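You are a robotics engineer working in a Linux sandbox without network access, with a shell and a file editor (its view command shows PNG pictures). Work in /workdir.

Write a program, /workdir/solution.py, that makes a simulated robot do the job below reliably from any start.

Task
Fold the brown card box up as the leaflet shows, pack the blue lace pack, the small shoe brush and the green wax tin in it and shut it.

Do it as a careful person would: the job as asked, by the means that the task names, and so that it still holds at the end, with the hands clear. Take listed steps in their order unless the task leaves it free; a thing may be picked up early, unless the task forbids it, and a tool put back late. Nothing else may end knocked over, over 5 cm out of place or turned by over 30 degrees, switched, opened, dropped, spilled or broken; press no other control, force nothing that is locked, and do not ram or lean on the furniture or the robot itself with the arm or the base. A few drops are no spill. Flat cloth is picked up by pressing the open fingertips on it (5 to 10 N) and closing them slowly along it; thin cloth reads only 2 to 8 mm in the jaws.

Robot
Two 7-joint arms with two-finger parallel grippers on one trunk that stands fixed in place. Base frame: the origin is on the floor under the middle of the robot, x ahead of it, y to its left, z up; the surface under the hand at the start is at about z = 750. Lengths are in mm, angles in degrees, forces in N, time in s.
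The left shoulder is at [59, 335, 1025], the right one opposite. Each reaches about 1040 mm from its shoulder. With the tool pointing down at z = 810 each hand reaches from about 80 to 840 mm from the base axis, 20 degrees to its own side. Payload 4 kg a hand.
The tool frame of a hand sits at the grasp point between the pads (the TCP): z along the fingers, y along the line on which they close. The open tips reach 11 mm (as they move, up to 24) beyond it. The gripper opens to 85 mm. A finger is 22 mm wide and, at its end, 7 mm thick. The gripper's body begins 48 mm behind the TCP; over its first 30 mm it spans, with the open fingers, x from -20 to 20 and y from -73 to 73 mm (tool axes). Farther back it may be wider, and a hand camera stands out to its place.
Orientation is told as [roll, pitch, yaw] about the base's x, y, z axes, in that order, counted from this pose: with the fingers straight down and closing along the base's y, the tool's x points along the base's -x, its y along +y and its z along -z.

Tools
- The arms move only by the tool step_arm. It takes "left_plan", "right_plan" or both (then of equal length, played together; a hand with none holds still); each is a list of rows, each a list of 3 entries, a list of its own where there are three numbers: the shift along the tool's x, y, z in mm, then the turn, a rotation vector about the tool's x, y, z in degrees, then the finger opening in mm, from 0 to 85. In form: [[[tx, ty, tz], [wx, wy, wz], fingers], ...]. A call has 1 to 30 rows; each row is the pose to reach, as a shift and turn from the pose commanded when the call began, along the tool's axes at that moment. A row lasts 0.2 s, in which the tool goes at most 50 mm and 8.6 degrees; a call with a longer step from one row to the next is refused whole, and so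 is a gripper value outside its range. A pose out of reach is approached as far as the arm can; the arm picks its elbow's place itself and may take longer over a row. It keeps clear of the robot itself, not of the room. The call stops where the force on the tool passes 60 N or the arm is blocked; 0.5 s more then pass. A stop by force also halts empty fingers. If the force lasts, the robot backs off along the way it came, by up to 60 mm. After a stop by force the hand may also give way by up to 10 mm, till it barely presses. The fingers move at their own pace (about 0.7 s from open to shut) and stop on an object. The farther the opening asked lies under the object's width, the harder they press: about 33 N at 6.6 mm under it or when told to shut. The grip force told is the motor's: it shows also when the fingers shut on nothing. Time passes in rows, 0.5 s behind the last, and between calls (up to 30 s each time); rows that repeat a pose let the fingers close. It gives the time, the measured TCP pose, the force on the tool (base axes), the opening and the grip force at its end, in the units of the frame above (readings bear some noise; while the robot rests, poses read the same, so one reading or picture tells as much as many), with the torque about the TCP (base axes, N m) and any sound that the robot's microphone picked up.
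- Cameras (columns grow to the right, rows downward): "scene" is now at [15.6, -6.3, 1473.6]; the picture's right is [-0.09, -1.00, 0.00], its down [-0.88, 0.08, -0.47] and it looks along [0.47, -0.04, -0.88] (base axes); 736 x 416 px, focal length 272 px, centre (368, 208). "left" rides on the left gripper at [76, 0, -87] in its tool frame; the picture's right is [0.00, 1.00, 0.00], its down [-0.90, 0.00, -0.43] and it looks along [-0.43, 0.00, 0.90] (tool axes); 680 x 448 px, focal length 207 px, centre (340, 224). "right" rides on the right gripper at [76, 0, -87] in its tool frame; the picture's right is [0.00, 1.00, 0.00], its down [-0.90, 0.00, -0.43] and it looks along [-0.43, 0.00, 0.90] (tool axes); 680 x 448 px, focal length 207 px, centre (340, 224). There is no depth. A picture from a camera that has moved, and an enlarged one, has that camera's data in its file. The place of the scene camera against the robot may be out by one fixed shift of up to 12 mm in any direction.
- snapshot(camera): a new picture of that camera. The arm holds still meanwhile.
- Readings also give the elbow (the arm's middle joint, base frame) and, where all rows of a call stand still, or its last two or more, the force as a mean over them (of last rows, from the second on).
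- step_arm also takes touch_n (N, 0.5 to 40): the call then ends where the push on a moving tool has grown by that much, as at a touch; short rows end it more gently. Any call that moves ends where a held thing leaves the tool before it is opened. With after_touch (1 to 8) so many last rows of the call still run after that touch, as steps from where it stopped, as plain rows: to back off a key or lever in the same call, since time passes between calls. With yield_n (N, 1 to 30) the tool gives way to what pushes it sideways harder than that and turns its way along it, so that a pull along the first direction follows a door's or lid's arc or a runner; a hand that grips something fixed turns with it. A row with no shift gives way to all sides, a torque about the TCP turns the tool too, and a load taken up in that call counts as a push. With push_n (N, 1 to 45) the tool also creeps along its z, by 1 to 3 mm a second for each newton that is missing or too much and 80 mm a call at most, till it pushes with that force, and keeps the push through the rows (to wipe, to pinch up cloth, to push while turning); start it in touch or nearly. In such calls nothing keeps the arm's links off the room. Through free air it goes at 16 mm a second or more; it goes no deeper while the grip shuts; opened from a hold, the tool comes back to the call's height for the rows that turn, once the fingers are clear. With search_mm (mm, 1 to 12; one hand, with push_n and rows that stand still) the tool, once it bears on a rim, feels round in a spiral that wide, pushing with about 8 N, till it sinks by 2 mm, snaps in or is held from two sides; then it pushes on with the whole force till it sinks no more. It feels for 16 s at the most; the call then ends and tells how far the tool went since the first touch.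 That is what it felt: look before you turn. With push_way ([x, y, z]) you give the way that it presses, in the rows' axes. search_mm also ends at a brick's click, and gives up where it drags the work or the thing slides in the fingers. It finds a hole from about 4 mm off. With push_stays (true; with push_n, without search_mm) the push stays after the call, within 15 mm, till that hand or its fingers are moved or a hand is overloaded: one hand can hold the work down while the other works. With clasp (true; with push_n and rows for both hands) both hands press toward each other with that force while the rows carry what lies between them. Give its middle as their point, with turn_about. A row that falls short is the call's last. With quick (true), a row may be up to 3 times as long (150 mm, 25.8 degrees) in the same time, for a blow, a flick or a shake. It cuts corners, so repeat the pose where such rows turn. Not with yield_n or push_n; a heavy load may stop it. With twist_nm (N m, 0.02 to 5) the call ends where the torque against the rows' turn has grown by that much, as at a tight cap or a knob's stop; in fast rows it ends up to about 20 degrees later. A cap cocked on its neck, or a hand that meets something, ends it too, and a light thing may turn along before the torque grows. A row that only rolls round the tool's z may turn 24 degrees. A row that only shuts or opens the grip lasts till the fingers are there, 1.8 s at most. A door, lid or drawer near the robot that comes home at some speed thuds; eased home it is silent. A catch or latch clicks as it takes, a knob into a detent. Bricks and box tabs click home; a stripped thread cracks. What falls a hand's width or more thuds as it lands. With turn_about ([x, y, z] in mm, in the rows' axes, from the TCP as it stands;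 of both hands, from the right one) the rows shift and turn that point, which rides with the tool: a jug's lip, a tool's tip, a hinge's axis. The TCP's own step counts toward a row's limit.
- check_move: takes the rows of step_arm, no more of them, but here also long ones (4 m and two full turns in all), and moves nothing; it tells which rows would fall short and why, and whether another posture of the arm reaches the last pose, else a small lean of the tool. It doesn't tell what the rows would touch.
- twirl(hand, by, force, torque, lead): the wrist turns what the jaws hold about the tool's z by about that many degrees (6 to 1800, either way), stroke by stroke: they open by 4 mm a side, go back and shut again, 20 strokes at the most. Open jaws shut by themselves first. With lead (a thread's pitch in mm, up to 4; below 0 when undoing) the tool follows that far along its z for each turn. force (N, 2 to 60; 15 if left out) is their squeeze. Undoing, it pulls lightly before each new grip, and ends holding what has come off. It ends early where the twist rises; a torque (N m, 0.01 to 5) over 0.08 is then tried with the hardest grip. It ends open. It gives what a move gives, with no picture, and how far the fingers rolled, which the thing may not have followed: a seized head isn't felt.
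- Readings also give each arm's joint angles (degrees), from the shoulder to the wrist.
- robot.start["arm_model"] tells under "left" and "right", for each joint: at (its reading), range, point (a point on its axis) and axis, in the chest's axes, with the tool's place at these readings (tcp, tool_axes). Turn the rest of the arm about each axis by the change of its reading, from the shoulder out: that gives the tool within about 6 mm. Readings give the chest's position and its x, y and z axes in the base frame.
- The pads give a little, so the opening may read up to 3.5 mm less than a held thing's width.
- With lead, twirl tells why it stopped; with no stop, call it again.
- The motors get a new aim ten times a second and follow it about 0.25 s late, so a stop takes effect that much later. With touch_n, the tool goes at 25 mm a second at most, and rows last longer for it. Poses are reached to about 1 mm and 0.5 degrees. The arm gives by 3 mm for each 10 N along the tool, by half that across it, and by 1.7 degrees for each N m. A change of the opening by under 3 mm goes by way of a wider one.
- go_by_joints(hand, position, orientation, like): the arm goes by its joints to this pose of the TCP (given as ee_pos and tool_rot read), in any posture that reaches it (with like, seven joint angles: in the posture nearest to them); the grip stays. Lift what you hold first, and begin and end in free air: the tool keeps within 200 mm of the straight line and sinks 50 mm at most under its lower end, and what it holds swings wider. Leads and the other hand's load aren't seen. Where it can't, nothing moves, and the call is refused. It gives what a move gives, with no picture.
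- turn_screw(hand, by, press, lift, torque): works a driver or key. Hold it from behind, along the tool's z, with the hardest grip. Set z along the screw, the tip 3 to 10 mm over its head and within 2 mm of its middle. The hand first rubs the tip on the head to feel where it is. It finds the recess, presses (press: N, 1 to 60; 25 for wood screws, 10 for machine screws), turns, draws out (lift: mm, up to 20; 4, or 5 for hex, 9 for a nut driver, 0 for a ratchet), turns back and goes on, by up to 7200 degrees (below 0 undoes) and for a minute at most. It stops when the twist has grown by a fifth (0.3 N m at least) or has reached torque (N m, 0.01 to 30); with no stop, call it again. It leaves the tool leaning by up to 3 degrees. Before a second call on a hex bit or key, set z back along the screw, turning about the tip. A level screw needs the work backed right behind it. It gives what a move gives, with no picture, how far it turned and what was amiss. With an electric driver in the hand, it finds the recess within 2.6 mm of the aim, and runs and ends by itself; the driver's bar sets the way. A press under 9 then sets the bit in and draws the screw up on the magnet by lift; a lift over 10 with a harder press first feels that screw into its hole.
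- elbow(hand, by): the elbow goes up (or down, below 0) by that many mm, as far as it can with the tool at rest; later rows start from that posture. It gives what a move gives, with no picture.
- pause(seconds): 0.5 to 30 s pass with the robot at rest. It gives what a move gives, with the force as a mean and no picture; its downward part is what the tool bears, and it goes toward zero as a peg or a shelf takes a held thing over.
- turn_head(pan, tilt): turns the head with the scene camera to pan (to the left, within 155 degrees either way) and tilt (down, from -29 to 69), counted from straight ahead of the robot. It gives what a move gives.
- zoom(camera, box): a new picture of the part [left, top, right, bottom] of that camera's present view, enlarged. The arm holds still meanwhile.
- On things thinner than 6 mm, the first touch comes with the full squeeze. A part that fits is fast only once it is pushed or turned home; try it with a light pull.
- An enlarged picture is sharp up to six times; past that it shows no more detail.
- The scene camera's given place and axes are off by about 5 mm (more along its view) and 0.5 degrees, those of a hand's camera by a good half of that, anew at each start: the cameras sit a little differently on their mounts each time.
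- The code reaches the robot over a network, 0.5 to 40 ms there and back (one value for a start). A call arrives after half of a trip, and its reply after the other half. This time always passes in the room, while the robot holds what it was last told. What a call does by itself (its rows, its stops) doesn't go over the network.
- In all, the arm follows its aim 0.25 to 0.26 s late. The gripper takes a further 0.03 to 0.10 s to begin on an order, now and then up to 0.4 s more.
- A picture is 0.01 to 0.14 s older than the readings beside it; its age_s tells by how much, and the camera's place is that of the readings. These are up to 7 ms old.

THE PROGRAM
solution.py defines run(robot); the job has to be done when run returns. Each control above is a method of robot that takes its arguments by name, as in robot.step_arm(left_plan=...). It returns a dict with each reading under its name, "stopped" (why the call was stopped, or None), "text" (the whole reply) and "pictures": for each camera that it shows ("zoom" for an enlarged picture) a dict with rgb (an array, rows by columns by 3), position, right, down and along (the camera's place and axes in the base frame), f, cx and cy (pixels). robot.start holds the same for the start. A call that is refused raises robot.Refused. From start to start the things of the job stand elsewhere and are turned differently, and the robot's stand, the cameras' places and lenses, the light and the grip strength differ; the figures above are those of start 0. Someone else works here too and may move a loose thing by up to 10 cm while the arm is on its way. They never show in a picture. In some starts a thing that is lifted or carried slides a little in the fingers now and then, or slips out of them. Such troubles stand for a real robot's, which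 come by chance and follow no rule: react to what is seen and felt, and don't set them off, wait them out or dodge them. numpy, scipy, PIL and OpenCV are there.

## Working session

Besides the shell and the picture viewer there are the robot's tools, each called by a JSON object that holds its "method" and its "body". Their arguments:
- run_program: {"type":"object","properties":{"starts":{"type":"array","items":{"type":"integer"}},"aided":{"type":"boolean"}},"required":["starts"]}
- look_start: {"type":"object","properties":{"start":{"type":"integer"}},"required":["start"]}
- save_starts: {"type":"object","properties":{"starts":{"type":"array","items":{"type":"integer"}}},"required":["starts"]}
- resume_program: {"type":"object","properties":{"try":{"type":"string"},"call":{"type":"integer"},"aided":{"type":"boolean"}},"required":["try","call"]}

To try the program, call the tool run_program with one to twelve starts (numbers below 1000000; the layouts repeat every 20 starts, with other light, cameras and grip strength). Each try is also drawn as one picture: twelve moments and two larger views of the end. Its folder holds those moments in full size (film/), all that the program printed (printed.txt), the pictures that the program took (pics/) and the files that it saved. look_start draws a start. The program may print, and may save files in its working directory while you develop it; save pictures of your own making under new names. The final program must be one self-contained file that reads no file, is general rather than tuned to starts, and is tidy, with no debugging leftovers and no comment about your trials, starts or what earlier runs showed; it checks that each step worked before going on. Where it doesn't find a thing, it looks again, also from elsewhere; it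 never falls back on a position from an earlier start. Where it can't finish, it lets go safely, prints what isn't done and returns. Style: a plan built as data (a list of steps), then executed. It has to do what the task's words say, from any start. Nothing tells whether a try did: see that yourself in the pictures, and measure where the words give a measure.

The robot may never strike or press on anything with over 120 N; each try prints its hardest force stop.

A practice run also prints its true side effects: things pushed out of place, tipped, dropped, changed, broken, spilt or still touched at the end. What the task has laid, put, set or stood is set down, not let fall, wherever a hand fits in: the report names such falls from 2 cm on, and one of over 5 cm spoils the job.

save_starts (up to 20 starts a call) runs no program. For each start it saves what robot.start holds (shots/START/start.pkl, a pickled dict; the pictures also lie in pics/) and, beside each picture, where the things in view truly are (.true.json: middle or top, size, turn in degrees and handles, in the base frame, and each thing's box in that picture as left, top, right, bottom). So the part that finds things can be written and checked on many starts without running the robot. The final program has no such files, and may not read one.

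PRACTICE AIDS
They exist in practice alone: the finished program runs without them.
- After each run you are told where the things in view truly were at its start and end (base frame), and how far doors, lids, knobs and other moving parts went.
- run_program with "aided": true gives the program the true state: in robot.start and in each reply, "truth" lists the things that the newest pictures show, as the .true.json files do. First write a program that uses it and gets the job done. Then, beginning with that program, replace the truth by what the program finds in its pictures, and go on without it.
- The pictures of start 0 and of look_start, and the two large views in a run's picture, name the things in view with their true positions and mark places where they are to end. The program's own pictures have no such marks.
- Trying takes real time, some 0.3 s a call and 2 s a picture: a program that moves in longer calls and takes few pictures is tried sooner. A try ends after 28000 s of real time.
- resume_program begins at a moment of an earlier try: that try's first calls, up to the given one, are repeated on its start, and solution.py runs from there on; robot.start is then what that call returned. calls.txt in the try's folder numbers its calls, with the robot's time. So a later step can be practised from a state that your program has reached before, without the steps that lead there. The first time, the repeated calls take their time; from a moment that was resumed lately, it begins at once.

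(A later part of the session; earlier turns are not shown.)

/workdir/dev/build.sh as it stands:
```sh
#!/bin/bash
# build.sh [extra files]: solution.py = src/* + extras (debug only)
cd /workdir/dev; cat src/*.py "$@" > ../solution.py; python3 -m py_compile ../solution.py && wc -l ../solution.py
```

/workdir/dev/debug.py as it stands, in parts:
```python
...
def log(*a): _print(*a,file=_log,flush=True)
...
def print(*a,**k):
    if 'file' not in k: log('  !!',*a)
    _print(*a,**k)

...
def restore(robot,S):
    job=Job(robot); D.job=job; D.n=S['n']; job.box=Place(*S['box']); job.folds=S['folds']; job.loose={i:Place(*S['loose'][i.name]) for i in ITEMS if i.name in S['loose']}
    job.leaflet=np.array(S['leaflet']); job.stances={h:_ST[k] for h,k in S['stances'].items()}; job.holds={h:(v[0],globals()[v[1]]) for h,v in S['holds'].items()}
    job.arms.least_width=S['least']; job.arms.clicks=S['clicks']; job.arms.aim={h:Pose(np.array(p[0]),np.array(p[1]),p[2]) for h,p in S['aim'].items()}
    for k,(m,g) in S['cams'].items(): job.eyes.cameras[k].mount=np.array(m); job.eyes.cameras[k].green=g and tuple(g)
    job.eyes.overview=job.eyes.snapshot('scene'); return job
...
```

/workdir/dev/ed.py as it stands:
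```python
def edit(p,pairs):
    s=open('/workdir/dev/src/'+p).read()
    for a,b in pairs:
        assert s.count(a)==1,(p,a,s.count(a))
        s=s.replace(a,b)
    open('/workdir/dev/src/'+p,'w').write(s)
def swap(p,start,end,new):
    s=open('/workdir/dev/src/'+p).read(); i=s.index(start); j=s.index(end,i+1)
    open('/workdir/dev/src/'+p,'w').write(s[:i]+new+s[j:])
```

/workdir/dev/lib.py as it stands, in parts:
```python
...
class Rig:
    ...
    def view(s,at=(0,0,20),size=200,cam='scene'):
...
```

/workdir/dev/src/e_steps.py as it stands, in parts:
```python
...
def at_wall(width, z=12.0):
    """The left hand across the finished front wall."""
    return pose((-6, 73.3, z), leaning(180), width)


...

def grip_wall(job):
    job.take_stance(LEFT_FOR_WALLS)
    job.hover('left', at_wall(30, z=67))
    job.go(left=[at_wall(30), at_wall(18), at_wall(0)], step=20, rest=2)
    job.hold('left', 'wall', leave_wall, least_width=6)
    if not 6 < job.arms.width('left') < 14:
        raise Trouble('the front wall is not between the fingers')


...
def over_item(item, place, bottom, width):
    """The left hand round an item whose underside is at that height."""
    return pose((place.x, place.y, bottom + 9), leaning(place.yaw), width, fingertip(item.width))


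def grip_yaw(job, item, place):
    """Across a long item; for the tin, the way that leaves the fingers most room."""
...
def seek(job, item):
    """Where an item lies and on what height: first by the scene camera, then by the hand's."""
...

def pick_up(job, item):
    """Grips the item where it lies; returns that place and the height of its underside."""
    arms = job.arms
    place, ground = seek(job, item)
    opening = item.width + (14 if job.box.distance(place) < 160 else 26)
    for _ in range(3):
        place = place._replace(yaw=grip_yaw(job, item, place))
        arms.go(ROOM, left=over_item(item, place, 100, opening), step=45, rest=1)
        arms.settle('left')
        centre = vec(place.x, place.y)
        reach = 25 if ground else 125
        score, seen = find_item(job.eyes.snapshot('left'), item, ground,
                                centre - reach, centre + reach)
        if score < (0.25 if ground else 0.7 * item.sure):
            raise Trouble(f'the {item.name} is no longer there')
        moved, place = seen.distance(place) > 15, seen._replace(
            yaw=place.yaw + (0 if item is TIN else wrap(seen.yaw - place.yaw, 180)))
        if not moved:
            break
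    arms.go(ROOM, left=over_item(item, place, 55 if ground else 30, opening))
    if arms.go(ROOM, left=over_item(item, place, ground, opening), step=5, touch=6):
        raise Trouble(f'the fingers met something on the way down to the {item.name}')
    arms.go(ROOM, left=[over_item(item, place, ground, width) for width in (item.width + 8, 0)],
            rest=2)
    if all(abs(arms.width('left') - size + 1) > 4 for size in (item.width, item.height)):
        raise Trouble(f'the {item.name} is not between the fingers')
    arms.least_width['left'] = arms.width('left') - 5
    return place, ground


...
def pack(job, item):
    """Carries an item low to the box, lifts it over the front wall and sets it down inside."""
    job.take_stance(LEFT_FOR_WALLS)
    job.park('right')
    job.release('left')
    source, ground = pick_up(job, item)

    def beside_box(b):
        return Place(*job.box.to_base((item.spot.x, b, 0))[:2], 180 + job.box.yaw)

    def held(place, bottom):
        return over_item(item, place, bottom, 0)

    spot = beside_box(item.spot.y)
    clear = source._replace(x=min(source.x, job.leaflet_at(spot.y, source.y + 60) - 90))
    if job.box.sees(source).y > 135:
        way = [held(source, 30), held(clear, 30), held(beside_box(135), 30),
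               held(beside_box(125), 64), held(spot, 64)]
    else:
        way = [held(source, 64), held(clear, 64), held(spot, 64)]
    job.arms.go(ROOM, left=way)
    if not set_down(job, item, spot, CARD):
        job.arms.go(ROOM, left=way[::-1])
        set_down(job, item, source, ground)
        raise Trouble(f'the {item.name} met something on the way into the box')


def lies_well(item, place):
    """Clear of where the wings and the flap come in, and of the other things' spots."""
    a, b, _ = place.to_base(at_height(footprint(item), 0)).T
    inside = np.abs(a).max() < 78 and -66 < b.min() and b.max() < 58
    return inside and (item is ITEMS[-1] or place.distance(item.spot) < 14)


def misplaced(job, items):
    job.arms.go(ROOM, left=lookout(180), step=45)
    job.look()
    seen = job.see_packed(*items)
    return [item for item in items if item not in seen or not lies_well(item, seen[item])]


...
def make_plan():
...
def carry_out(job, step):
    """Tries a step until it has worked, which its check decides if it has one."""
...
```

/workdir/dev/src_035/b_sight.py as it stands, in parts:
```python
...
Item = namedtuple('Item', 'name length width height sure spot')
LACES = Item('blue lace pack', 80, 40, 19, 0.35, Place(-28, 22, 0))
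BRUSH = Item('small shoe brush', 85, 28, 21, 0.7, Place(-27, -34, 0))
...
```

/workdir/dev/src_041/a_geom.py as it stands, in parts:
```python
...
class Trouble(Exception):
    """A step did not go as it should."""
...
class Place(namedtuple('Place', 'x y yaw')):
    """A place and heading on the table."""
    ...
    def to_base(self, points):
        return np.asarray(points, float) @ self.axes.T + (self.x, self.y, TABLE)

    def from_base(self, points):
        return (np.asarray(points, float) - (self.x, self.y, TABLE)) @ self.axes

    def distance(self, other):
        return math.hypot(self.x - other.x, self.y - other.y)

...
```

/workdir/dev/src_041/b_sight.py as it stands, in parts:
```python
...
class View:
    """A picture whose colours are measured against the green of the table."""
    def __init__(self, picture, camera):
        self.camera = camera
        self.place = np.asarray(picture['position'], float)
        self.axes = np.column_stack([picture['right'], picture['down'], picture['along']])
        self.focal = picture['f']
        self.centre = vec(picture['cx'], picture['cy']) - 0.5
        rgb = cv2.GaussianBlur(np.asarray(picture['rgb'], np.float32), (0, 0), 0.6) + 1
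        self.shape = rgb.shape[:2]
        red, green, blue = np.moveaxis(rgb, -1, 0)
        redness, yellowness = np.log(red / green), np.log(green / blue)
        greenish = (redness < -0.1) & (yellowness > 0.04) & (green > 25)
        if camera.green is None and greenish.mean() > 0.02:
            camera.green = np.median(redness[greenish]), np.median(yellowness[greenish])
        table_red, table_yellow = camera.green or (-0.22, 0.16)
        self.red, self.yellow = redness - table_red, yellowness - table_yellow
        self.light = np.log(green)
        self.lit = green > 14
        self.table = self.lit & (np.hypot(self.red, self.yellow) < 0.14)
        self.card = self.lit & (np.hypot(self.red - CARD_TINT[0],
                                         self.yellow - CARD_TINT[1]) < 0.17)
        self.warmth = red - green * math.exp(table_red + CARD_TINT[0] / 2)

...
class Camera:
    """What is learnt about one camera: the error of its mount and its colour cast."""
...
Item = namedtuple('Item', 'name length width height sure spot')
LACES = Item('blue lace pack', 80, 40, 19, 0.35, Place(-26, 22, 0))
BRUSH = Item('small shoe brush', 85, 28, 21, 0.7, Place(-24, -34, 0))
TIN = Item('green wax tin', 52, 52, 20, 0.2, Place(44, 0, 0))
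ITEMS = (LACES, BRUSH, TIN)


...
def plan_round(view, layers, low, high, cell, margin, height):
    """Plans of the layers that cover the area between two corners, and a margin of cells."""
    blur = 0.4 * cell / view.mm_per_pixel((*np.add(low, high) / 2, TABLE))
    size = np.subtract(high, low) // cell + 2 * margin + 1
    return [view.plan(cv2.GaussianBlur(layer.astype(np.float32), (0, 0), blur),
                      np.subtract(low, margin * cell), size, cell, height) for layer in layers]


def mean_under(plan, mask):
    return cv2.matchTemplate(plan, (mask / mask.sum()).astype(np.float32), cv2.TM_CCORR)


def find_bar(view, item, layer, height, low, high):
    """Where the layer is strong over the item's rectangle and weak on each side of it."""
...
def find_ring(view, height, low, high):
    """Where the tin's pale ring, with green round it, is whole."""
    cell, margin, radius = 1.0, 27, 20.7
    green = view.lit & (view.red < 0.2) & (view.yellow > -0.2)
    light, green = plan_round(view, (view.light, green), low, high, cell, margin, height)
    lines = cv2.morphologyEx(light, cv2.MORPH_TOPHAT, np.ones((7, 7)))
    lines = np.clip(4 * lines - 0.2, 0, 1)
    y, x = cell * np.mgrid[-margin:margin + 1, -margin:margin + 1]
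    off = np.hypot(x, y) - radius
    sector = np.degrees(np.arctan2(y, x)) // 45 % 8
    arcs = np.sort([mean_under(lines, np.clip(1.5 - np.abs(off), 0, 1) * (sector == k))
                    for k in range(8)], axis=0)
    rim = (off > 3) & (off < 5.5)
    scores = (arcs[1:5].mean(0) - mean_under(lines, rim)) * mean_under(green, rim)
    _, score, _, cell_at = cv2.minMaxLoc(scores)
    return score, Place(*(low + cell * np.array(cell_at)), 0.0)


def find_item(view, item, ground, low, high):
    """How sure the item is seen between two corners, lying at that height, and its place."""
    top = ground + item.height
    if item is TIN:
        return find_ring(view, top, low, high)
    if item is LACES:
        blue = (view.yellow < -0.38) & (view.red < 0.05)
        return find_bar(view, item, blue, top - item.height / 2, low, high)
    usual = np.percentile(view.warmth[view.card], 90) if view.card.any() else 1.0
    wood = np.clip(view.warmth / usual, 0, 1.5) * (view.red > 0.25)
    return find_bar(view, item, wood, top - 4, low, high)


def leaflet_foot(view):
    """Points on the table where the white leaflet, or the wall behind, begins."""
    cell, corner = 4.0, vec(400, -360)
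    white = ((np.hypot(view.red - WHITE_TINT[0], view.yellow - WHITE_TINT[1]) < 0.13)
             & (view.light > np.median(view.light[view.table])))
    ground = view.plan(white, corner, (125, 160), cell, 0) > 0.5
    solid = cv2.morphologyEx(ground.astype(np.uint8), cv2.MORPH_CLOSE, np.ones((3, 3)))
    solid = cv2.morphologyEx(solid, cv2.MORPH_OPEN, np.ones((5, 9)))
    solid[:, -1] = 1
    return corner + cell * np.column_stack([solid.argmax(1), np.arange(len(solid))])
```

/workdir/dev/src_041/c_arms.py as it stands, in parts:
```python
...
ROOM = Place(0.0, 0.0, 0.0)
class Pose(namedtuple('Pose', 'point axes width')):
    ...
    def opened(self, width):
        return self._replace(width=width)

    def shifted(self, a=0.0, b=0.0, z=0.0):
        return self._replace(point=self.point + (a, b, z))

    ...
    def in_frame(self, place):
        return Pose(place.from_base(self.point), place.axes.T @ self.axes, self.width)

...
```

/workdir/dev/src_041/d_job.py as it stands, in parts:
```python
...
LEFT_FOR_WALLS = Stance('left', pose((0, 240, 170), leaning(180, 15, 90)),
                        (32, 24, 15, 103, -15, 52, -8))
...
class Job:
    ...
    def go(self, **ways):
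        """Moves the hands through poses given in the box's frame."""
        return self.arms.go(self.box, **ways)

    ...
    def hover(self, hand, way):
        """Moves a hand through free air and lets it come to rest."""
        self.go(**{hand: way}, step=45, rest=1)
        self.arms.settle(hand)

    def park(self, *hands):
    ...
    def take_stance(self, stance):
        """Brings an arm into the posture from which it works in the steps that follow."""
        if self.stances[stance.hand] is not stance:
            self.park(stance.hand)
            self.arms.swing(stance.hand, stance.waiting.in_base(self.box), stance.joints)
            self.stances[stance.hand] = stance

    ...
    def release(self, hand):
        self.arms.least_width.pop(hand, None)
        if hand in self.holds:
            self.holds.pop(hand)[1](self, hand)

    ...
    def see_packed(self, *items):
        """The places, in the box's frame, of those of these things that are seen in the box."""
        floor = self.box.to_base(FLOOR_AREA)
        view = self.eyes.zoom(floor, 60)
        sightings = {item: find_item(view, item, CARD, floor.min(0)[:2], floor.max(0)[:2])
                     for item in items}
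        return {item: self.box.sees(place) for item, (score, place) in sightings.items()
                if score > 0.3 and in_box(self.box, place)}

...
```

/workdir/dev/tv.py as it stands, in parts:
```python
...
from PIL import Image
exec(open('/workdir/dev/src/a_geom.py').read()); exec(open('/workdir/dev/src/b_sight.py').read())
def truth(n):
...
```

View /tmp/m.png

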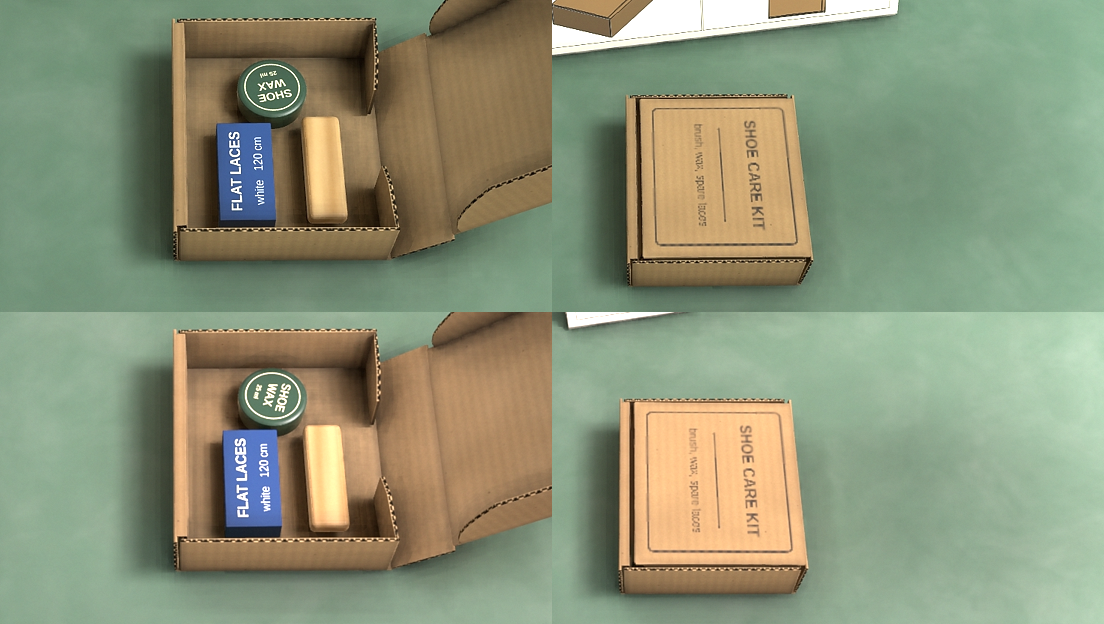

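```bash
cd /workdir/dev; python3 - <<'E'
exec(open('ed.py').read())
edit('b_sight.py',[
("0.35, Place(-26, 22, 0))","0.35, Place(-29, 22, 0))"),
("0.7, Place(-24, -34, 0))","0.7, Place(-28, -35, 0))"),
("0.2, Place(44, 0, 0))\nITEMS = (LACES, BRUSH, TIN)\n","0.2, Place(46, -5, 0))\nITEMS = (LACES, BRUSH, TIN)\nSURE_IN_BOX = 0.3\n"),
("""        self.table = self.lit & (np.hypot""","""        self.green = self.lit & (self.red < 0.2) & (self.yellow > -0.2)
        self.table = self.lit & (np.hypot"""),
("""    green = view.lit & (view.red < 0.2) & (view.yellow > -0.2)
    light, green = plan_round(view, (view.light, green), low""","""    light, green = plan_round(view, (view.light, view.green), low"""),
])
swap('b_sight.py','def find_item(','def leaflet_foot','''def find_disc(view, height, low, high):
    """Where a round patch of green lies on the card, as the tin does even if it leans."""
    cell, margin = 2.0, 17
    green = plan_round(view, [view.green], low, high, cell, margin, height)[0]
    off = np.hypot(*cell * np.mgrid[-margin:margin + 1, -margin:margin + 1]) - TIN.width / 2
    scores = mean_under(green, off < 0) - mean_under(green, (off > 3) & (off < 8))
    _, score, _, cell_at = cv2.minMaxLoc(scores)
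    return score, Place(*(low + cell * np.array(cell_at)), 0.0)


def find_item(view, item, ground, low, high):
    """How sure the item is seen between two corners, lying at that height, and its place."""
    top = ground + item.height
    if item is TIN:
        score, place = find_ring(view, top, low, high)
        if ground and score <= SURE_IN_BOX:
            return find_disc(view, top, low, high)
        return score, place
    if item is LACES:
        return find_bar(view, item, (view.yellow < -0.38) & (view.red < 0.05), top, low, high)
    usual = np.percentile(view.warmth[view.card], 90) if view.card.any() else 1.0
    wood = np.clip(view.warmth / usual, 0, 1.5) * (view.red > 0.25)
    return find_bar(view, item, wood, top, low, high)


''')
edit('d_job.py',[("if score > 0.3 and in_box","if score > SURE_IN_BOX and in_box")])
edit('e_steps.py',[
("""def grip_wall(job):
    job.take_stance(LEFT_FOR_WALLS)
    job.hover('left', at_wall(30, z=67))
    job.go(left=[at_wall(30), at_wall(18), at_wall(0)], step=20, rest=2)""",
"""def grip_wall(job, z=12.0):
    job.take_stance(LEFT_FOR_WALLS)
    job.hover('left', at_wall(30, z=67))
    job.go(left=[at_wall(width, z) for width in (30, 18, 0)], step=20, rest=2)"""),
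("""def pick_up(job, item):
    \"\"\"Grips the item where it lies; returns that place and the height of its underside.\"\"\"
    arms = job.arms
    place, ground = seek(job, item)
""",
"""def make_room(job, item, place):
    \"\"\"Slides the box back if it is in the way of the hand round an item; tells if it was.\"\"\"
    reach = item.width / 2 + 37
    outline = [(x, y, 0) for x in (-17, 17) for y in np.linspace(-reach, reach, 7)]
    a, b, _ = job.box.from_base(place._replace(yaw=grip_yaw(job, item, place)).to_base(outline)).T
    overlap = 80 - b[np.abs(a) < 92].min(initial=80)
    if overlap <= 0:
        return False
    grip_wall(job, z=32)
    job.box = job.box._replace(y=max(job.box.y - overlap - 20, -240))
    job.go(left=at_wall(0, z=32), step=10)
    job.release('left')
    return True


def pick_up(job, item):
    \"\"\"Grips the item where it lies; returns that place and the height of its underside.

    In the box it may lie on another thing, which then stops the fingers on their way down.
    \"\"\"
    arms = job.arms
    place, ground = seek(job, item)
    if not ground and make_room(job, item, place):
        place, ground = seek(job, item)
"""),
("""    if arms.go(ROOM, left=over_item(item, place, ground, opening), step=5, touch=6):
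        raise Trouble(f'the fingers met something on the way down to the {item.name}')
    arms.go(ROOM, left=[over_item(item, place, ground, width) for width in (item.width + 8, 0)],
            rest=2)
""",
"""    lowest = over_item(item, place, ground, opening)
    if arms.go(ROOM, left=lowest, step=5, touch=6):
        short = arms.aim['left'].in_frame(ROOM).point[2] - lowest.point[2]
        if short > 22 or not ground:
            raise Trouble(f'the fingers met something on the way down to the {item.name}')
        lowest = lowest.shifted(z=short + 3)
    arms.go(ROOM, left=[lowest.opened(width) for width in (item.width + 8, 0)], rest=2)
"""),
("""    else:
        way = [held(source, 64), held(clear, 64), held(spot, 64)]
""","""    else:
        way = [held(place, 36 if ground else 64) for place in (source, clear, spot)]
"""),
("place.distance(item.spot) < 14)","place.distance(item.spot) < 12)"),
])
E
cat > x2.py <<'E'
# test: misplace things on purpose, then let the plan go on
def _drop(job,item,a,b,yaw,bottom):
    job.take_stance(LEFT_FOR_WALLS); job.park('right'); job.release('left')
    src,g=pick_up(job,item)
    p=Place(*job.box.to_base((a,b,0))[:2],180+job.box.yaw+yaw)
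    job.arms.go(ROOM,left=[over_item(item,src,64,0),over_item(item,p,64,0),over_item(item,p,bottom,0)],rest=2)
    del job.arms.least_width['left']
    job.arms.go(ROOM,left=over_item(item,p,bottom,item.width+12),rest=3)
    job.arms.go(ROOM,left=over_item(item,p,110,item.width+12))
    log('## dropped',item.name,a,b,yaw)
def _step(job,name):
    return carry_out(job,[s for s in make_plan() if name in s.name][0])
def run(robot):
    job=restore(robot,STATE)
    _drop(job,LACES,-20,104,0,46); _step(job,'blue lace')
    _drop(job,BRUSH,-28,22,0,26); _step(job,'shoe brush')
    _drop(job,TIN,30,8,0,24); log('## seen',job.see_packed(TIN)); log('## misplaced',misplaced(job,ITEMS)); _step(job,'wax tin')
    _step(job,'all three'); _step(job,'shut')
E
./resume.sh 041_start175 194 99 x2.py
cd /workdir; python3 - <<'E'
import json,sys,numpy as np,glob
from PIL import Image
ns={}; exec(''.join(open(f'dev/src/{f}').read() for f in ('a_geom.py','b_sight.py')),ns); globals().update(ns)
def load(p,cam):
    d=json.load(open(p[:-4]+'.json')); d=d.get('camera',d); d['rgb']=np.array(Image.open(p).convert('RGB')); return View(d,cam)
for run,f0,fs,box in (('042_start206',None,['287','333'],(431,-74)),('042_start203',None,['280','297'],(431,-129)),('042_start207',None,['311','328'],(431,-70))):
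    cam=Camera((9,.5)); load(sorted(glob.glob(f'runs/{run}/pics/*scene.png'))[-1],cam)
    for f in fs:
        v=load(f'runs/{run}/pics/{f}_zoom.png',cam); lo=np.array(box)-(65.,60); hi=np.array(box)+(65.,60)
        print(run,f,*['%.2f (%.0f %.0f)'%(s,p.x,p.y) for s,p in (find_ring(v,23,lo,hi),find_disc(v,23,lo,hi),find_disc(v,13,lo,hi))])
E
```

```text
1955 ../solution.py
042_start206 287 0.10 (485 -74) 0.89 (474 -74) 0.89 (480 -74)
042_start206 333 0.10 (485 -74) 0.89 (474 -74) 0.89 (480 -74)
042_start203 280 0.00 (402 -126) 0.01 (404 -113) 0.01 (410 -115)
042_start203 297 0.27 (466 -142) 0.89 (464 -141) 0.89 (470 -143)
042_start207 311 0.00 (458 -14) 0.00 (384 -46) 0.00 (388 -44)
042_start207 328 0.28 (457 -70) 0.82 (454 -70) 0.82 (460 -70)
```

{"method": "resume_program", "body": {"try": "041_start175", "call": 194, "aided": true}}

```text
start 175: the program ran to its end; ended at 598 s after 148 calls; force stops 0; side effects: green wax tin was let fall 2 cm into its place; picture: runs/043_start175/film.png
truly, at the start (base frame, mm): brown card box middle [425.0, -105.0, 751.0], turned 155.0 degrees; blue lace pack middle [421.0, 231.0, 759.0], turned -81.0 degrees; brown card box inside top [425.0, -107.0, 753.0], turned 155.0 degrees; small shoe brush middle [489.0, 144.0, 760.0], turned 90.0 degrees; green wax tin middle [605.0, 139.0, 760.0], turned 0.0 degrees; brown card box left back ear middle [482.0, -243.0, 751.0], turned to 0.0 degrees (shut 90.0, open 0.0); brown card box left side middle [525.0, -153.0, 751.0], turned to 0.0 degrees (shut 90.0, open 0.0); brown card box back wall middle [382.0, -196.0, 751.0], turned to 0.0 degrees (shut 90.0, open 0.0); brown card box left lid wing middle [430.0, -328.0, 751.0], turned to 0.0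 degrees (shut 90.0, open 0.0); brown card box inner wall middle [492.0, 35.0, 751.0], turned to 0.0 degrees (shut 90.0, open 0.0); brown card box wall top middle [480.0, 10.0, 751.0], turned to 0.0 degrees (shut 90.0, open 0.0); brown card box lid middle [341.0, -283.0, 751.0], turned to 0.0 degrees (shut 90.0, open 0.0); brown card box left front ear middle [569.0, -61.0, 751.0], turned to -0.0 degrees (shut 90.0, open 0.0); brown card box right front ear middle [370.0, 35.0, 751.0], turned to -0.0 degrees (shut 90.0, open 0.0); leaflet middle [773.0, -177.0, 883.0], turned -79.0 degrees; brown card box front wall middle [469.0, -14.0, 751.0], turned to -0.0 degrees (shut 90.0, open 0.0)
truly, at the end (base frame, mm): brown card box middle [431.0, -67.0, 751.0], turned 180.0 degrees; blue lace pack middle [403.0, -45.0, 762.0], turned 0.0 degrees; brown card box inside top [431.0, -68.0, 753.0], turned 180.0 degrees; small shoe brush middle [414.0, -97.0, 763.0], turned 177.0 degrees; green wax tin middle [470.0, -59.0, 763.0], turned -1.0 degrees; brown card box wall top middle [431.0, 7.0, 800.0], turned to 83.4 degrees (shut 90.0, open 0.0); brown card box front wall middle [431.0, 10.0, 776.0], turned to 89.4 degrees (shut 90.0, open 0.0); brown card box lid flap middle [431.0, -2.0, 780.0], turned to 87.0 degrees (shut 90.0, open 0.0); brown card box inner wall middle [431.0, 3.0, 777.0], turned to 95.7 degrees (shut 90.0, open 0.0); brown card box lid middle [431.0, -74.0, 800.0], turned to 92.6 degrees (shut 90.0, open 0.0); brown card box right lid wing middle [350.0, -71.0, 781.0], turned to 93.8 degrees (shut 90.0, open 0.0); brown card box left lid wing middle [512.0, -71.0, 781.0], turned to 93.3 degrees (shut 90.0, open 0.0); brown card box right side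 middle [344.0, -66.0, 776.0], turned to 90.1 degrees (shut 90.0, open 0.0); brown card box left side middle [517.0, -67.0, 776.0], turned to 89.2 degrees (shut 90.0, open 0.0); brown card box back wall middle [430.0, -144.0, 776.0], turned to 87.4 degrees (shut 90.0, open 0.0); brown card box right back ear middle [371.0, -140.0, 775.0], turned to 89.4 degrees (shut 90.0, open 0.0)
truly, parts that move: brown card box left back ear turns from 90 (shut) to 0 (open) degrees: 0 at the start, -41.4 to 160.9 on the way, 89.5 at the end; brown card box left side turns from 90 (shut) to 0 (open) degrees: 0 at the start, 0 to 150 on the way, 89.2 at the end; brown card box back wall turns from 90 (shut) to 0 (open) degrees: 0 at the start, -0.9 to 90.6 on the way, 87.4 at the end; brown card box left lid wing turns from 90 (shut) to 0 (open) degrees: 0 at the start, 0 to 172 on the way, 93.3 at the end; brown card box inner wall turns from 90 (shut) to 0 (open) degrees: 0 at the start, 0 to 108.2 on the way, 95.7 at the end; brown card box wall top turns from 90 (shut) to 0 (open) degrees: 0 at the start, 0 to 96.6 on the way, 83.4 at the end; brown card box lid turns from 90 (shut) to 0 (open) degrees: 0 at the start, -0.4 to 92.6 on the way, 92.6 at the end; brown card box left front ear turns from 90 (shut) to 0 (open) degrees: -0 at the start, -41.4 to 153.9 on the way, 89.6 at the end
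Trying to pack the small shoe brush: the small shoe brush is not between the fingers.
Trying to pack the small shoe brush: not in place in the box: small shoe brush.
Trying to pack the green wax tin: the green wax tin is not between the fingers.
```

```bash
cd /workdir; awk '/== shut/{exit} {print}' runs/043_start175/log.txt | grep -v "park\|let_go\|seek t=\|misplaced t=\|g0 s0.[0-2]" | cut -c1-120 | sed -n 6,140p
```

```text
   #200 pick_up t=388 L[-11 299 106] F[0 -0 -0] w66.9 e266 
     item blue  g0 s0.73 [419 235 -82] [2 -4 9 1]
   #202 pick_up t=389 L[-10 304 38] F[-0 1 1] w66.9 e251 
   #203 pick_up t=391 L[-10 304 7] F[0 -0 0] w66.3 e247 
   #204 pick_up t=393 L[-9 304 8] F[-1 1 1] w39.0 e246 
   #205 _drop t=396 L[-19 103 54] F[0 -0 -0] w39.0 e98 
   #206 _drop t=398 L[-19 103 54] F[-0 1 0] w52.6 e98 
   #207 _drop t=399 L[-19 103 119] F[0 0 1] w52.6 e122 
## dropped blue lace pack -20 104 0
== pack the blue lace pack #207
  @209 look a1.00 0.3s box[430 -69 0] err[-0.1 -0.9 -0.1] | 
     item blue  g0 s0.65 [412 34 -2] [2 0 9 0]
     item small g0 s1.16 [488 142 -90] [1 2 10 0]
     item green g0 s0.96 [607 139 0] [-2 0 10 0]
   #211 grip_wall t=406 L[-6 73 65] F[1 0 0] w30.3 e84 
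   #212 grip_wall t=408 L[-6 73 34] F[0 0 -0] w9.6 e70 
   #213 make_room t=410 L[-6 72 35] F[0 0 -0] w9.6 e46 
   #214 leave_wall t=412 L[-5 72 111] F[0 0 0] w28.2 e72 
  @216 look a1.00 0.3s box[430 -124 -0] err[-0.2 -0.4 0.0] | 
     item blue  g0 s0.69 [412 34 -2] [2 0 9 0]
     item small g0 s1.16 [488 142 -90] [1 2 10 0]
     item green g0 s0.96 [607 139 0] [-2 0 10 0]
   #218 pick_up t=419 L[-17 158 111] F[0 -0 0] w54.0 e115 
     item blue  g0 s0.74 [411 35 -2] [3 -1 9 0]
   #220 pick_up t=420 L[-19 159 37] F[-0 -1 0] w54.0 e89 
   #221 pick_up t=422 L[-19 159 6] F[-1 0 -1] w54.0 e79 
   #222 pick_up t=425 L[-19 159 7] F[-1 0 3] w39.0 e74 
   #223 pack t=427 L[-30 22 70] F[0 -0 -0] w39.0 e37 
     stopped: stopped in row 13 (left hand): the force on the tool changed by as much as was asked; the commanded pose n
   #224 set_down t=430 L[-31 22 10] F[-0 -1 1] w39.0 e18 
   #225 set_down t=432 L[-31 22 10] F[0 1 -0] w49.0 e18 
   #226 set_down t=433 L[-30 21 121] F[0 1 0] w49.0 e53 
  @228 look a1.00 0.3s box[430 -124 0] err[-0.3 -0.3 -0.0] | 
     item blue  g3 s0.76 [403 -102 -2] [-0 -0 12 2]
== ok: pack the blue lace pack t=436 elbow 297 force 3 L [44 7 54 106 -6 70 12] R [-64 32 -46 95 -16 76 25]
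  @232 look a1.00 0.3s box[430 -124 0] err[-0.3 -0.4 -0.0] | 
     item small g0 s1.16 [488 142 -90] [1 2 10 0]
     item green g0 s0.96 [607 139 0] [-2 0 10 0]
   #234 pick_up t=443 L[59 268 108] F[0 1 0] w53.5 e190 
     item small g0 s0.89 [489 147 -88] [0 -3 10 -2]
   #236 pick_up t=444 L[58 270 41] F[-1 0 -1] w53.5 e169 
   #237 pick_up t=446 L[58 269 11] F[-0 -0 0] w53.5 e163 
   #238 pick_up t=447 L[58 269 11] F[-0 -0 0] w28.0 e163 
   #239 _drop t=452 L[-29 20 37] F[1 1 -0] w28.0 e8 
   #240 _drop t=453 L[-29 20 37] F[-0 0 -0] w40.8 e8 
   #241 _drop t=454 L[-29 18 120] F[0 -1 -1] w40.8 e26 
## dropped small shoe brush -28 22 0
== pack the small shoe brush #241
  @243 look a1.00 0.3s box[430 -124 0] err[-0.3 -0.4 -0.0] | 
     item green g0 s0.96 [607 139 0] [-2 0 10 0]
     item small g3 s0.57 [413 -106 0] [-9 2 32 0]
   #246 pick_up t=462 L[-17 16 107] F[1 0 1] w42.4 e22 
     item small g3 s0.76 [388 -103 -2] [16 -1 32 2]
   #248 pick_up t=463 L[-43 21 110] F[0 0 0] w42.4 e32 
     item small g3 s0.65 [393 -104 2] [11 -0 32 -2]
   #250 pick_up t=464 L[-38 21 63] F[-0 0 1] w42.4 e14 
   #251 pick_up t=467 L[-38 21 12] F[-0 -0 -0] w42.4 e-3 
   #252 pick_up t=469 L[-38 21 13] F[-0 -1 1] w38.9 e-5 
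  !! Trying to pack the small shoe brush: the small shoe brush is not between the fingers.
  @257 look a1.00 0.3s box[430 -124 0] err[-0.3 -0.2 -0.0] | 
     item small g3 s0.57 [413 -106 2] [-9 2 32 -1]
  !! Trying to pack the small shoe brush: not in place in the box: small shoe brush.
  @261 look a1.00 0.3s box[430 -124 0] err[-0.4 -0.2 -0.0] | 
     item green g0 s0.96 [607 139 0] [-2 0 10 0]
     item small g3 s0.58 [413 -106 2] [-9 2 32 -1]
   #264 pick_up t=487 L[-15 20 110] F[1 0 1] w42.2 e31 
     item small g3 s0.77 [388 -105 2] [16 1 32 -1]
   #266 pick_up t=488 L[-43 19 108] F[-0 0 0] w42.2 e37 
     item small g3 s0.64 [393 -104 2] [11 -0 32 -1]
   #268 pick_up t=490 L[-39 18 64] F[-0 -1 0] w42.2 e18 
     stopped: stopped in row 11 (left hand): the force on the tool changed by as much as was asked; the commanded pose n
   #269 pick_up t=492 L[-39 17 20] F[1 1 1] w42.2 e3 
   #270 pick_up t=494 L[-37 19 22] F[-0 -0 -1] w28.0 e9 
   #271 pack t=495 L[-27 -33 44] F[-0 -0 -0] w28.0 e-5 
   #272 set_down t=498 L[-28 -35 6] F[0 -0 -0] w28.0 e-17 
   #273 set_down t=499 L[-28 -35 6] F[0 0 0] w38.4 e-17 
   #274 set_down t=500 L[-28 -35 118] F[0 -1 -0] w38.4 e13 
  @276 look a1.00 0.3s box[431 -125 0] err[-0.0 -0.7 -0.1] | 
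     item small g3 s0.65 [414 -159 -4] [0 0 13 4]
== ok: pack the small shoe brush t=504 elbow 283 force 2 L [50 10 64 106 -10 70 16] R [-66 35 -44 89 -13 82 28]
  @279 look a1.00 0.3s box[431 -125 0] err[-0.0 -0.8 -0.1] | 
     item green g0 s0.96 [607 139 0] [-2 0 10 0]
   #281 pick_up t=508 L[176 265 105] F[0 -0 -0] w77.9 e116 
     item green g0 s0.86 [600 139 0] [5 0 10 0]
   #283 pick_up t=509 L[168 262 35] F[-0 -0 -0] w77.9 e101 
   #284 pick_up t=511 L[169 263 4] F[-1 -0 -1] w77.9 e98 
   #285 pick_up t=512 L[169 263 5] F[-1 -1 0] w52.1 e97 
   #286 _drop t=516 L[32 6 29] F[0 0 -0] w52.1 e-0 
   #287 _drop t=517 L[32 6 29] F[-0 0 -1] w64.1 e-0 
   #288 _drop t=519 L[32 7 116] F[1 -1 -0] w64.1 e16 
## dropped green wax tin 30 8 0
     item green g3 s0.74 [468 -121 0] [2 2 13 0]
## seen {Item(name='green wax tin', length=52, width=52, height=20, sure=0.2, spot=Place(x=46, y=-5, yaw=0)): Place(x=np
  @291 look a1.00 0.3s box[431 -125 0] err[-0.0 -0.7 -0.1] | 
     item blue  g3 s0.77 [404 -103 2] [-1 -1 12 -1]
     item small g3 s0.71 [414 -159 0] [0 0 13 0]
     item green g3 s0.56 [471 -119 0] [-1 0 13 0]
## misplaced []
== pack the green wax tin #292
  @294 look a1.00 0.3s box[431 -125 0] err[-0.0 -0.7 -0.1] | 
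     item small g0 s0.30 [380 -60 12] [34 -99 13 -12]
     item green g3 s0.56 [471 -119 0] [-1 0 13 0]
   #297 pick_up t=528 L[42 4 105] F[-1 1 1] w65.9 e24 
     item green g3 s0.70 [465 -117 0] [5 -2 13 0]
   #299 pick_up t=529 L[33 8 60] F[-1 -0 0] w65.9 e11 
     stopped: stopped in row 11 (left hand): the force on the tool changed by as much as was asked; the commanded pose n
   #300 pick_up t=532 L[33 7 17] F[0 -0 0] w65.9 e2 
   #301 pick_up t=534 L[35 9 22] F[0 0 4] w0.1 e6 
  !! Trying to pack the green wax tin: the green wax tin is not between the fingers.
  @306 look a1.00 0.3s box[431 -125 0] err[-0.0 -0.7 -0.1] | 
     item green g3 s0.53 [471 -118 0] [0 0 13 0]
== ok: pack the green wax tin t=541 elbow 279 force 5 L [50 9 62 106 -8 70 14] R [-66 35 -44 88 -13 82 28]
== see that all three things lie in place #307
  @309 look a1.00 0.3s box[431 -125 0] err[-0.0 -0.7 -0.1] | 
     item blue  g3 s0.77 [404 -103 2] [-1 -1 12 -1]
     item small g3 s0.70 [414 -157 -2] [1 1 13 0]
     item green g3 s0.53 [471 -118 0] [0 0 13 0]
  @312 look a1.00 0.3s box[431 -125 0] err[-0.0 -0.7 -0.1] | 
     item blue  g3 s0.77 [404 -103 2] [-1 -1 12 -1]
     item small g3 s0.70 [414 -157 -2] [1 1 13 0]
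     item green g3 s0.53 [471 -118 0] [0 0 13 0]
== ok: see that all three things lie in place t=544 elbow 279 force 1 L [50 9 62 106 -8 70 14] R [-66 35 -44 88 -13 82 2
```

```bash
cd /workdir; for d in runs/0{37,39,41}_start*; do echo -n "${d#runs/}: "; grep -A1 "pick_up t=.*w7[6-9]\|pick_up t=.*w6[5-7]" $d/log.txt | grep "item green" | sed -E 's/.*\] \[(-?[0-9]+ -?[0-9]+) .*/(\1)/' | tr '\n' ' '; done | fold -w 200; echo; grep -B9 "green wax tin is not between" runs/041_start178/log.txt runs/041_start188/log.txt -h | cut -c1-110 | grep -v "look\|g0 s0.[0-2]"; grep -A9 "green wax tin is not between" runs/041_start178/log.txt runs/041_start188/log.txt runs/041_start190/log.txt -h | grep "item green"; sed -n '/== align/,/== ok: align/p' runs/041_start175/log.txt | cut -c1-170
```

```text
037_start152: (2 2) (1 2) 037_start153: (-1 -1) 037_start154: (0 0) 037_start155: (-1 -1) 037_start156: (3 2) 037_start157: (-1 -2) (-1 -3) 037_start158: (2 1) 037_start159: (2 -4) (2 -4) 037_start160
: (-1 3) 037_start164: (-4 2) 037_start167: 037_start170: (0 3) 039_start161: (1 -1) 039_start162: (-1 2) 039_start163: (-1 -2) 039_start165: (1 0) 039_start166: 039_start168: (0 2) (0 2) 039_start169
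: (1 2) 039_start171: (-1 -1) 039_start172: (0 -1) (0 0) 039_start173: (-1 -3) 039_start174: (-3 1) 039_start187: (-2 1) (-3 0) 041_start175: (5 1) 041_start176: (3 0) 041_start177: (3 0) 041_start178
: (-3 1) (-3 0) 041_start179: (0 3) 041_start180: (2 0) 041_start184: (3 -1) 041_start186: (-1 -1) 041_start188: (1 0) (1 -1) 041_start190: (0 2) (0 2) 041_start191: (1 -2) 041_start193: (0 2) 
     item blue  g0 s0.82 [410 -52 -2] [-6 1 12 2]
     item small g0 s0.38 [738 -56 50] [-337 -55 13 -50]
     item green g0 s0.87 [625 204 0] [-1 -1 10 0]
   #231 pick_up t=441 L[192 276 104] F[1 0 -0] w77.8 e153 
     item green g0 s0.76 [627 202 0] [-3 1 10 0]
   #233 pick_up t=442 L[196 278 35] F[0 0 0] w77.8 e141 
   #234 pick_up t=444 L[196 278 5] F[0 0 0] w77.8 e137 
   #235 pick_up t=446 L[196 277 5] F[-1 -0 -0] w0.3 e142 
  !! Trying to pack the green wax tin: the green wax tin is not between the fingers.
--
     item blue  g0 s0.75 [418 -60 2] [-7 -1 12 -1]
     item small g0 s0.44 [670 24 18] [-258 -141 13 -17]
     item green g0 s0.83 [259 79 0] [-2 0 10 -0]
   #231 pick_up t=457 L[-173 162 104] F[-0 0 0] w78.7 e215 
     item green g0 s0.78 [256 79 0] [1 0 10 -0]
   #233 pick_up t=458 L[-174 165 38] F[1 0 0] w78.7 e167 
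   #234 pick_up t=460 L[-172 165 9] F[0 0 4] w78.7 e145 
   #235 pick_up t=463 L[-172 165 7] F[-1 -0 0] w0.0 e146 
  !! Trying to pack the green wax tin: the green wax tin is not between the fingers.
     item green g3 s0.00 [414 -44 0] [246 312 10 0]
     item green g3 s0.00 [409 -69 0] [-166 84 10 -0]
     item green g3 s0.00 [406 -43 0] [108 331 10 0]
== align the cameras #7
   #8 park t=9 R[1 -221 260] F[0 -1 -0] w0.0 e347 
     fit find_blank a0.97 [420.7 -102.7 -25.6] [4.9 -0.2 0.6] [-0.1 -1.8 -7.5 -0.0 0.3 -0.1]
   #12 calibrate t=13 R[56 -48 191] F[-1 1 0] w85.7 e348 
   #14 calibrate t=19 R[2 -74 191] F[0 0 0] w85.7 e343 
   #16 calibrate t=21 R[-1 87 61] F[1 1 0] w72.4 e351 
     fit <genexpr> a0.97 [420.7 -102.7 -25.6] [4.9 -0.2 0.6]
     fit <genexpr> a0.96 [420.7 -102.7 -25.6] [4.8 -0.2 0.6]
     fit calibrate a0.97 [425.2 -106.4 -25.6] [-0.8 1.2 0.6] [4.0 -5.6 -5.3 -0.0 0.2 -0.1] [-2.4 3.6 1.1 0.0 0.1 0.1]
== ok: align the cameras t=21 elbow 351 force 1 L [-14 7 -12 104 2 70 162] R [-2 39 -34 125 31 -6 12]
```

```bash
cd /workdir/dev; python3 - <<'E'
exec(open('ed.py').read())
edit('b_sight.py',[("Place(-29, 22, 0)","Place(-28, 22, 0)"),("Place(-28, -35, 0)","Place(-27, -35, 0)"),("Place(46, -5, 0)","Place(45, -5, 0)")])
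E
./build.sh; cp ../solution.py final_044.py; awk 'length>100{print FNR": "length}' ../solution.py; diff final_042.py final_044.py | grep -c '^[<>]'; md5sum ../solution.py
```

```text
1853 ../solution.py
74
2b78aa882585e1ebde48ed40970c4ff3  ../solution.py
```

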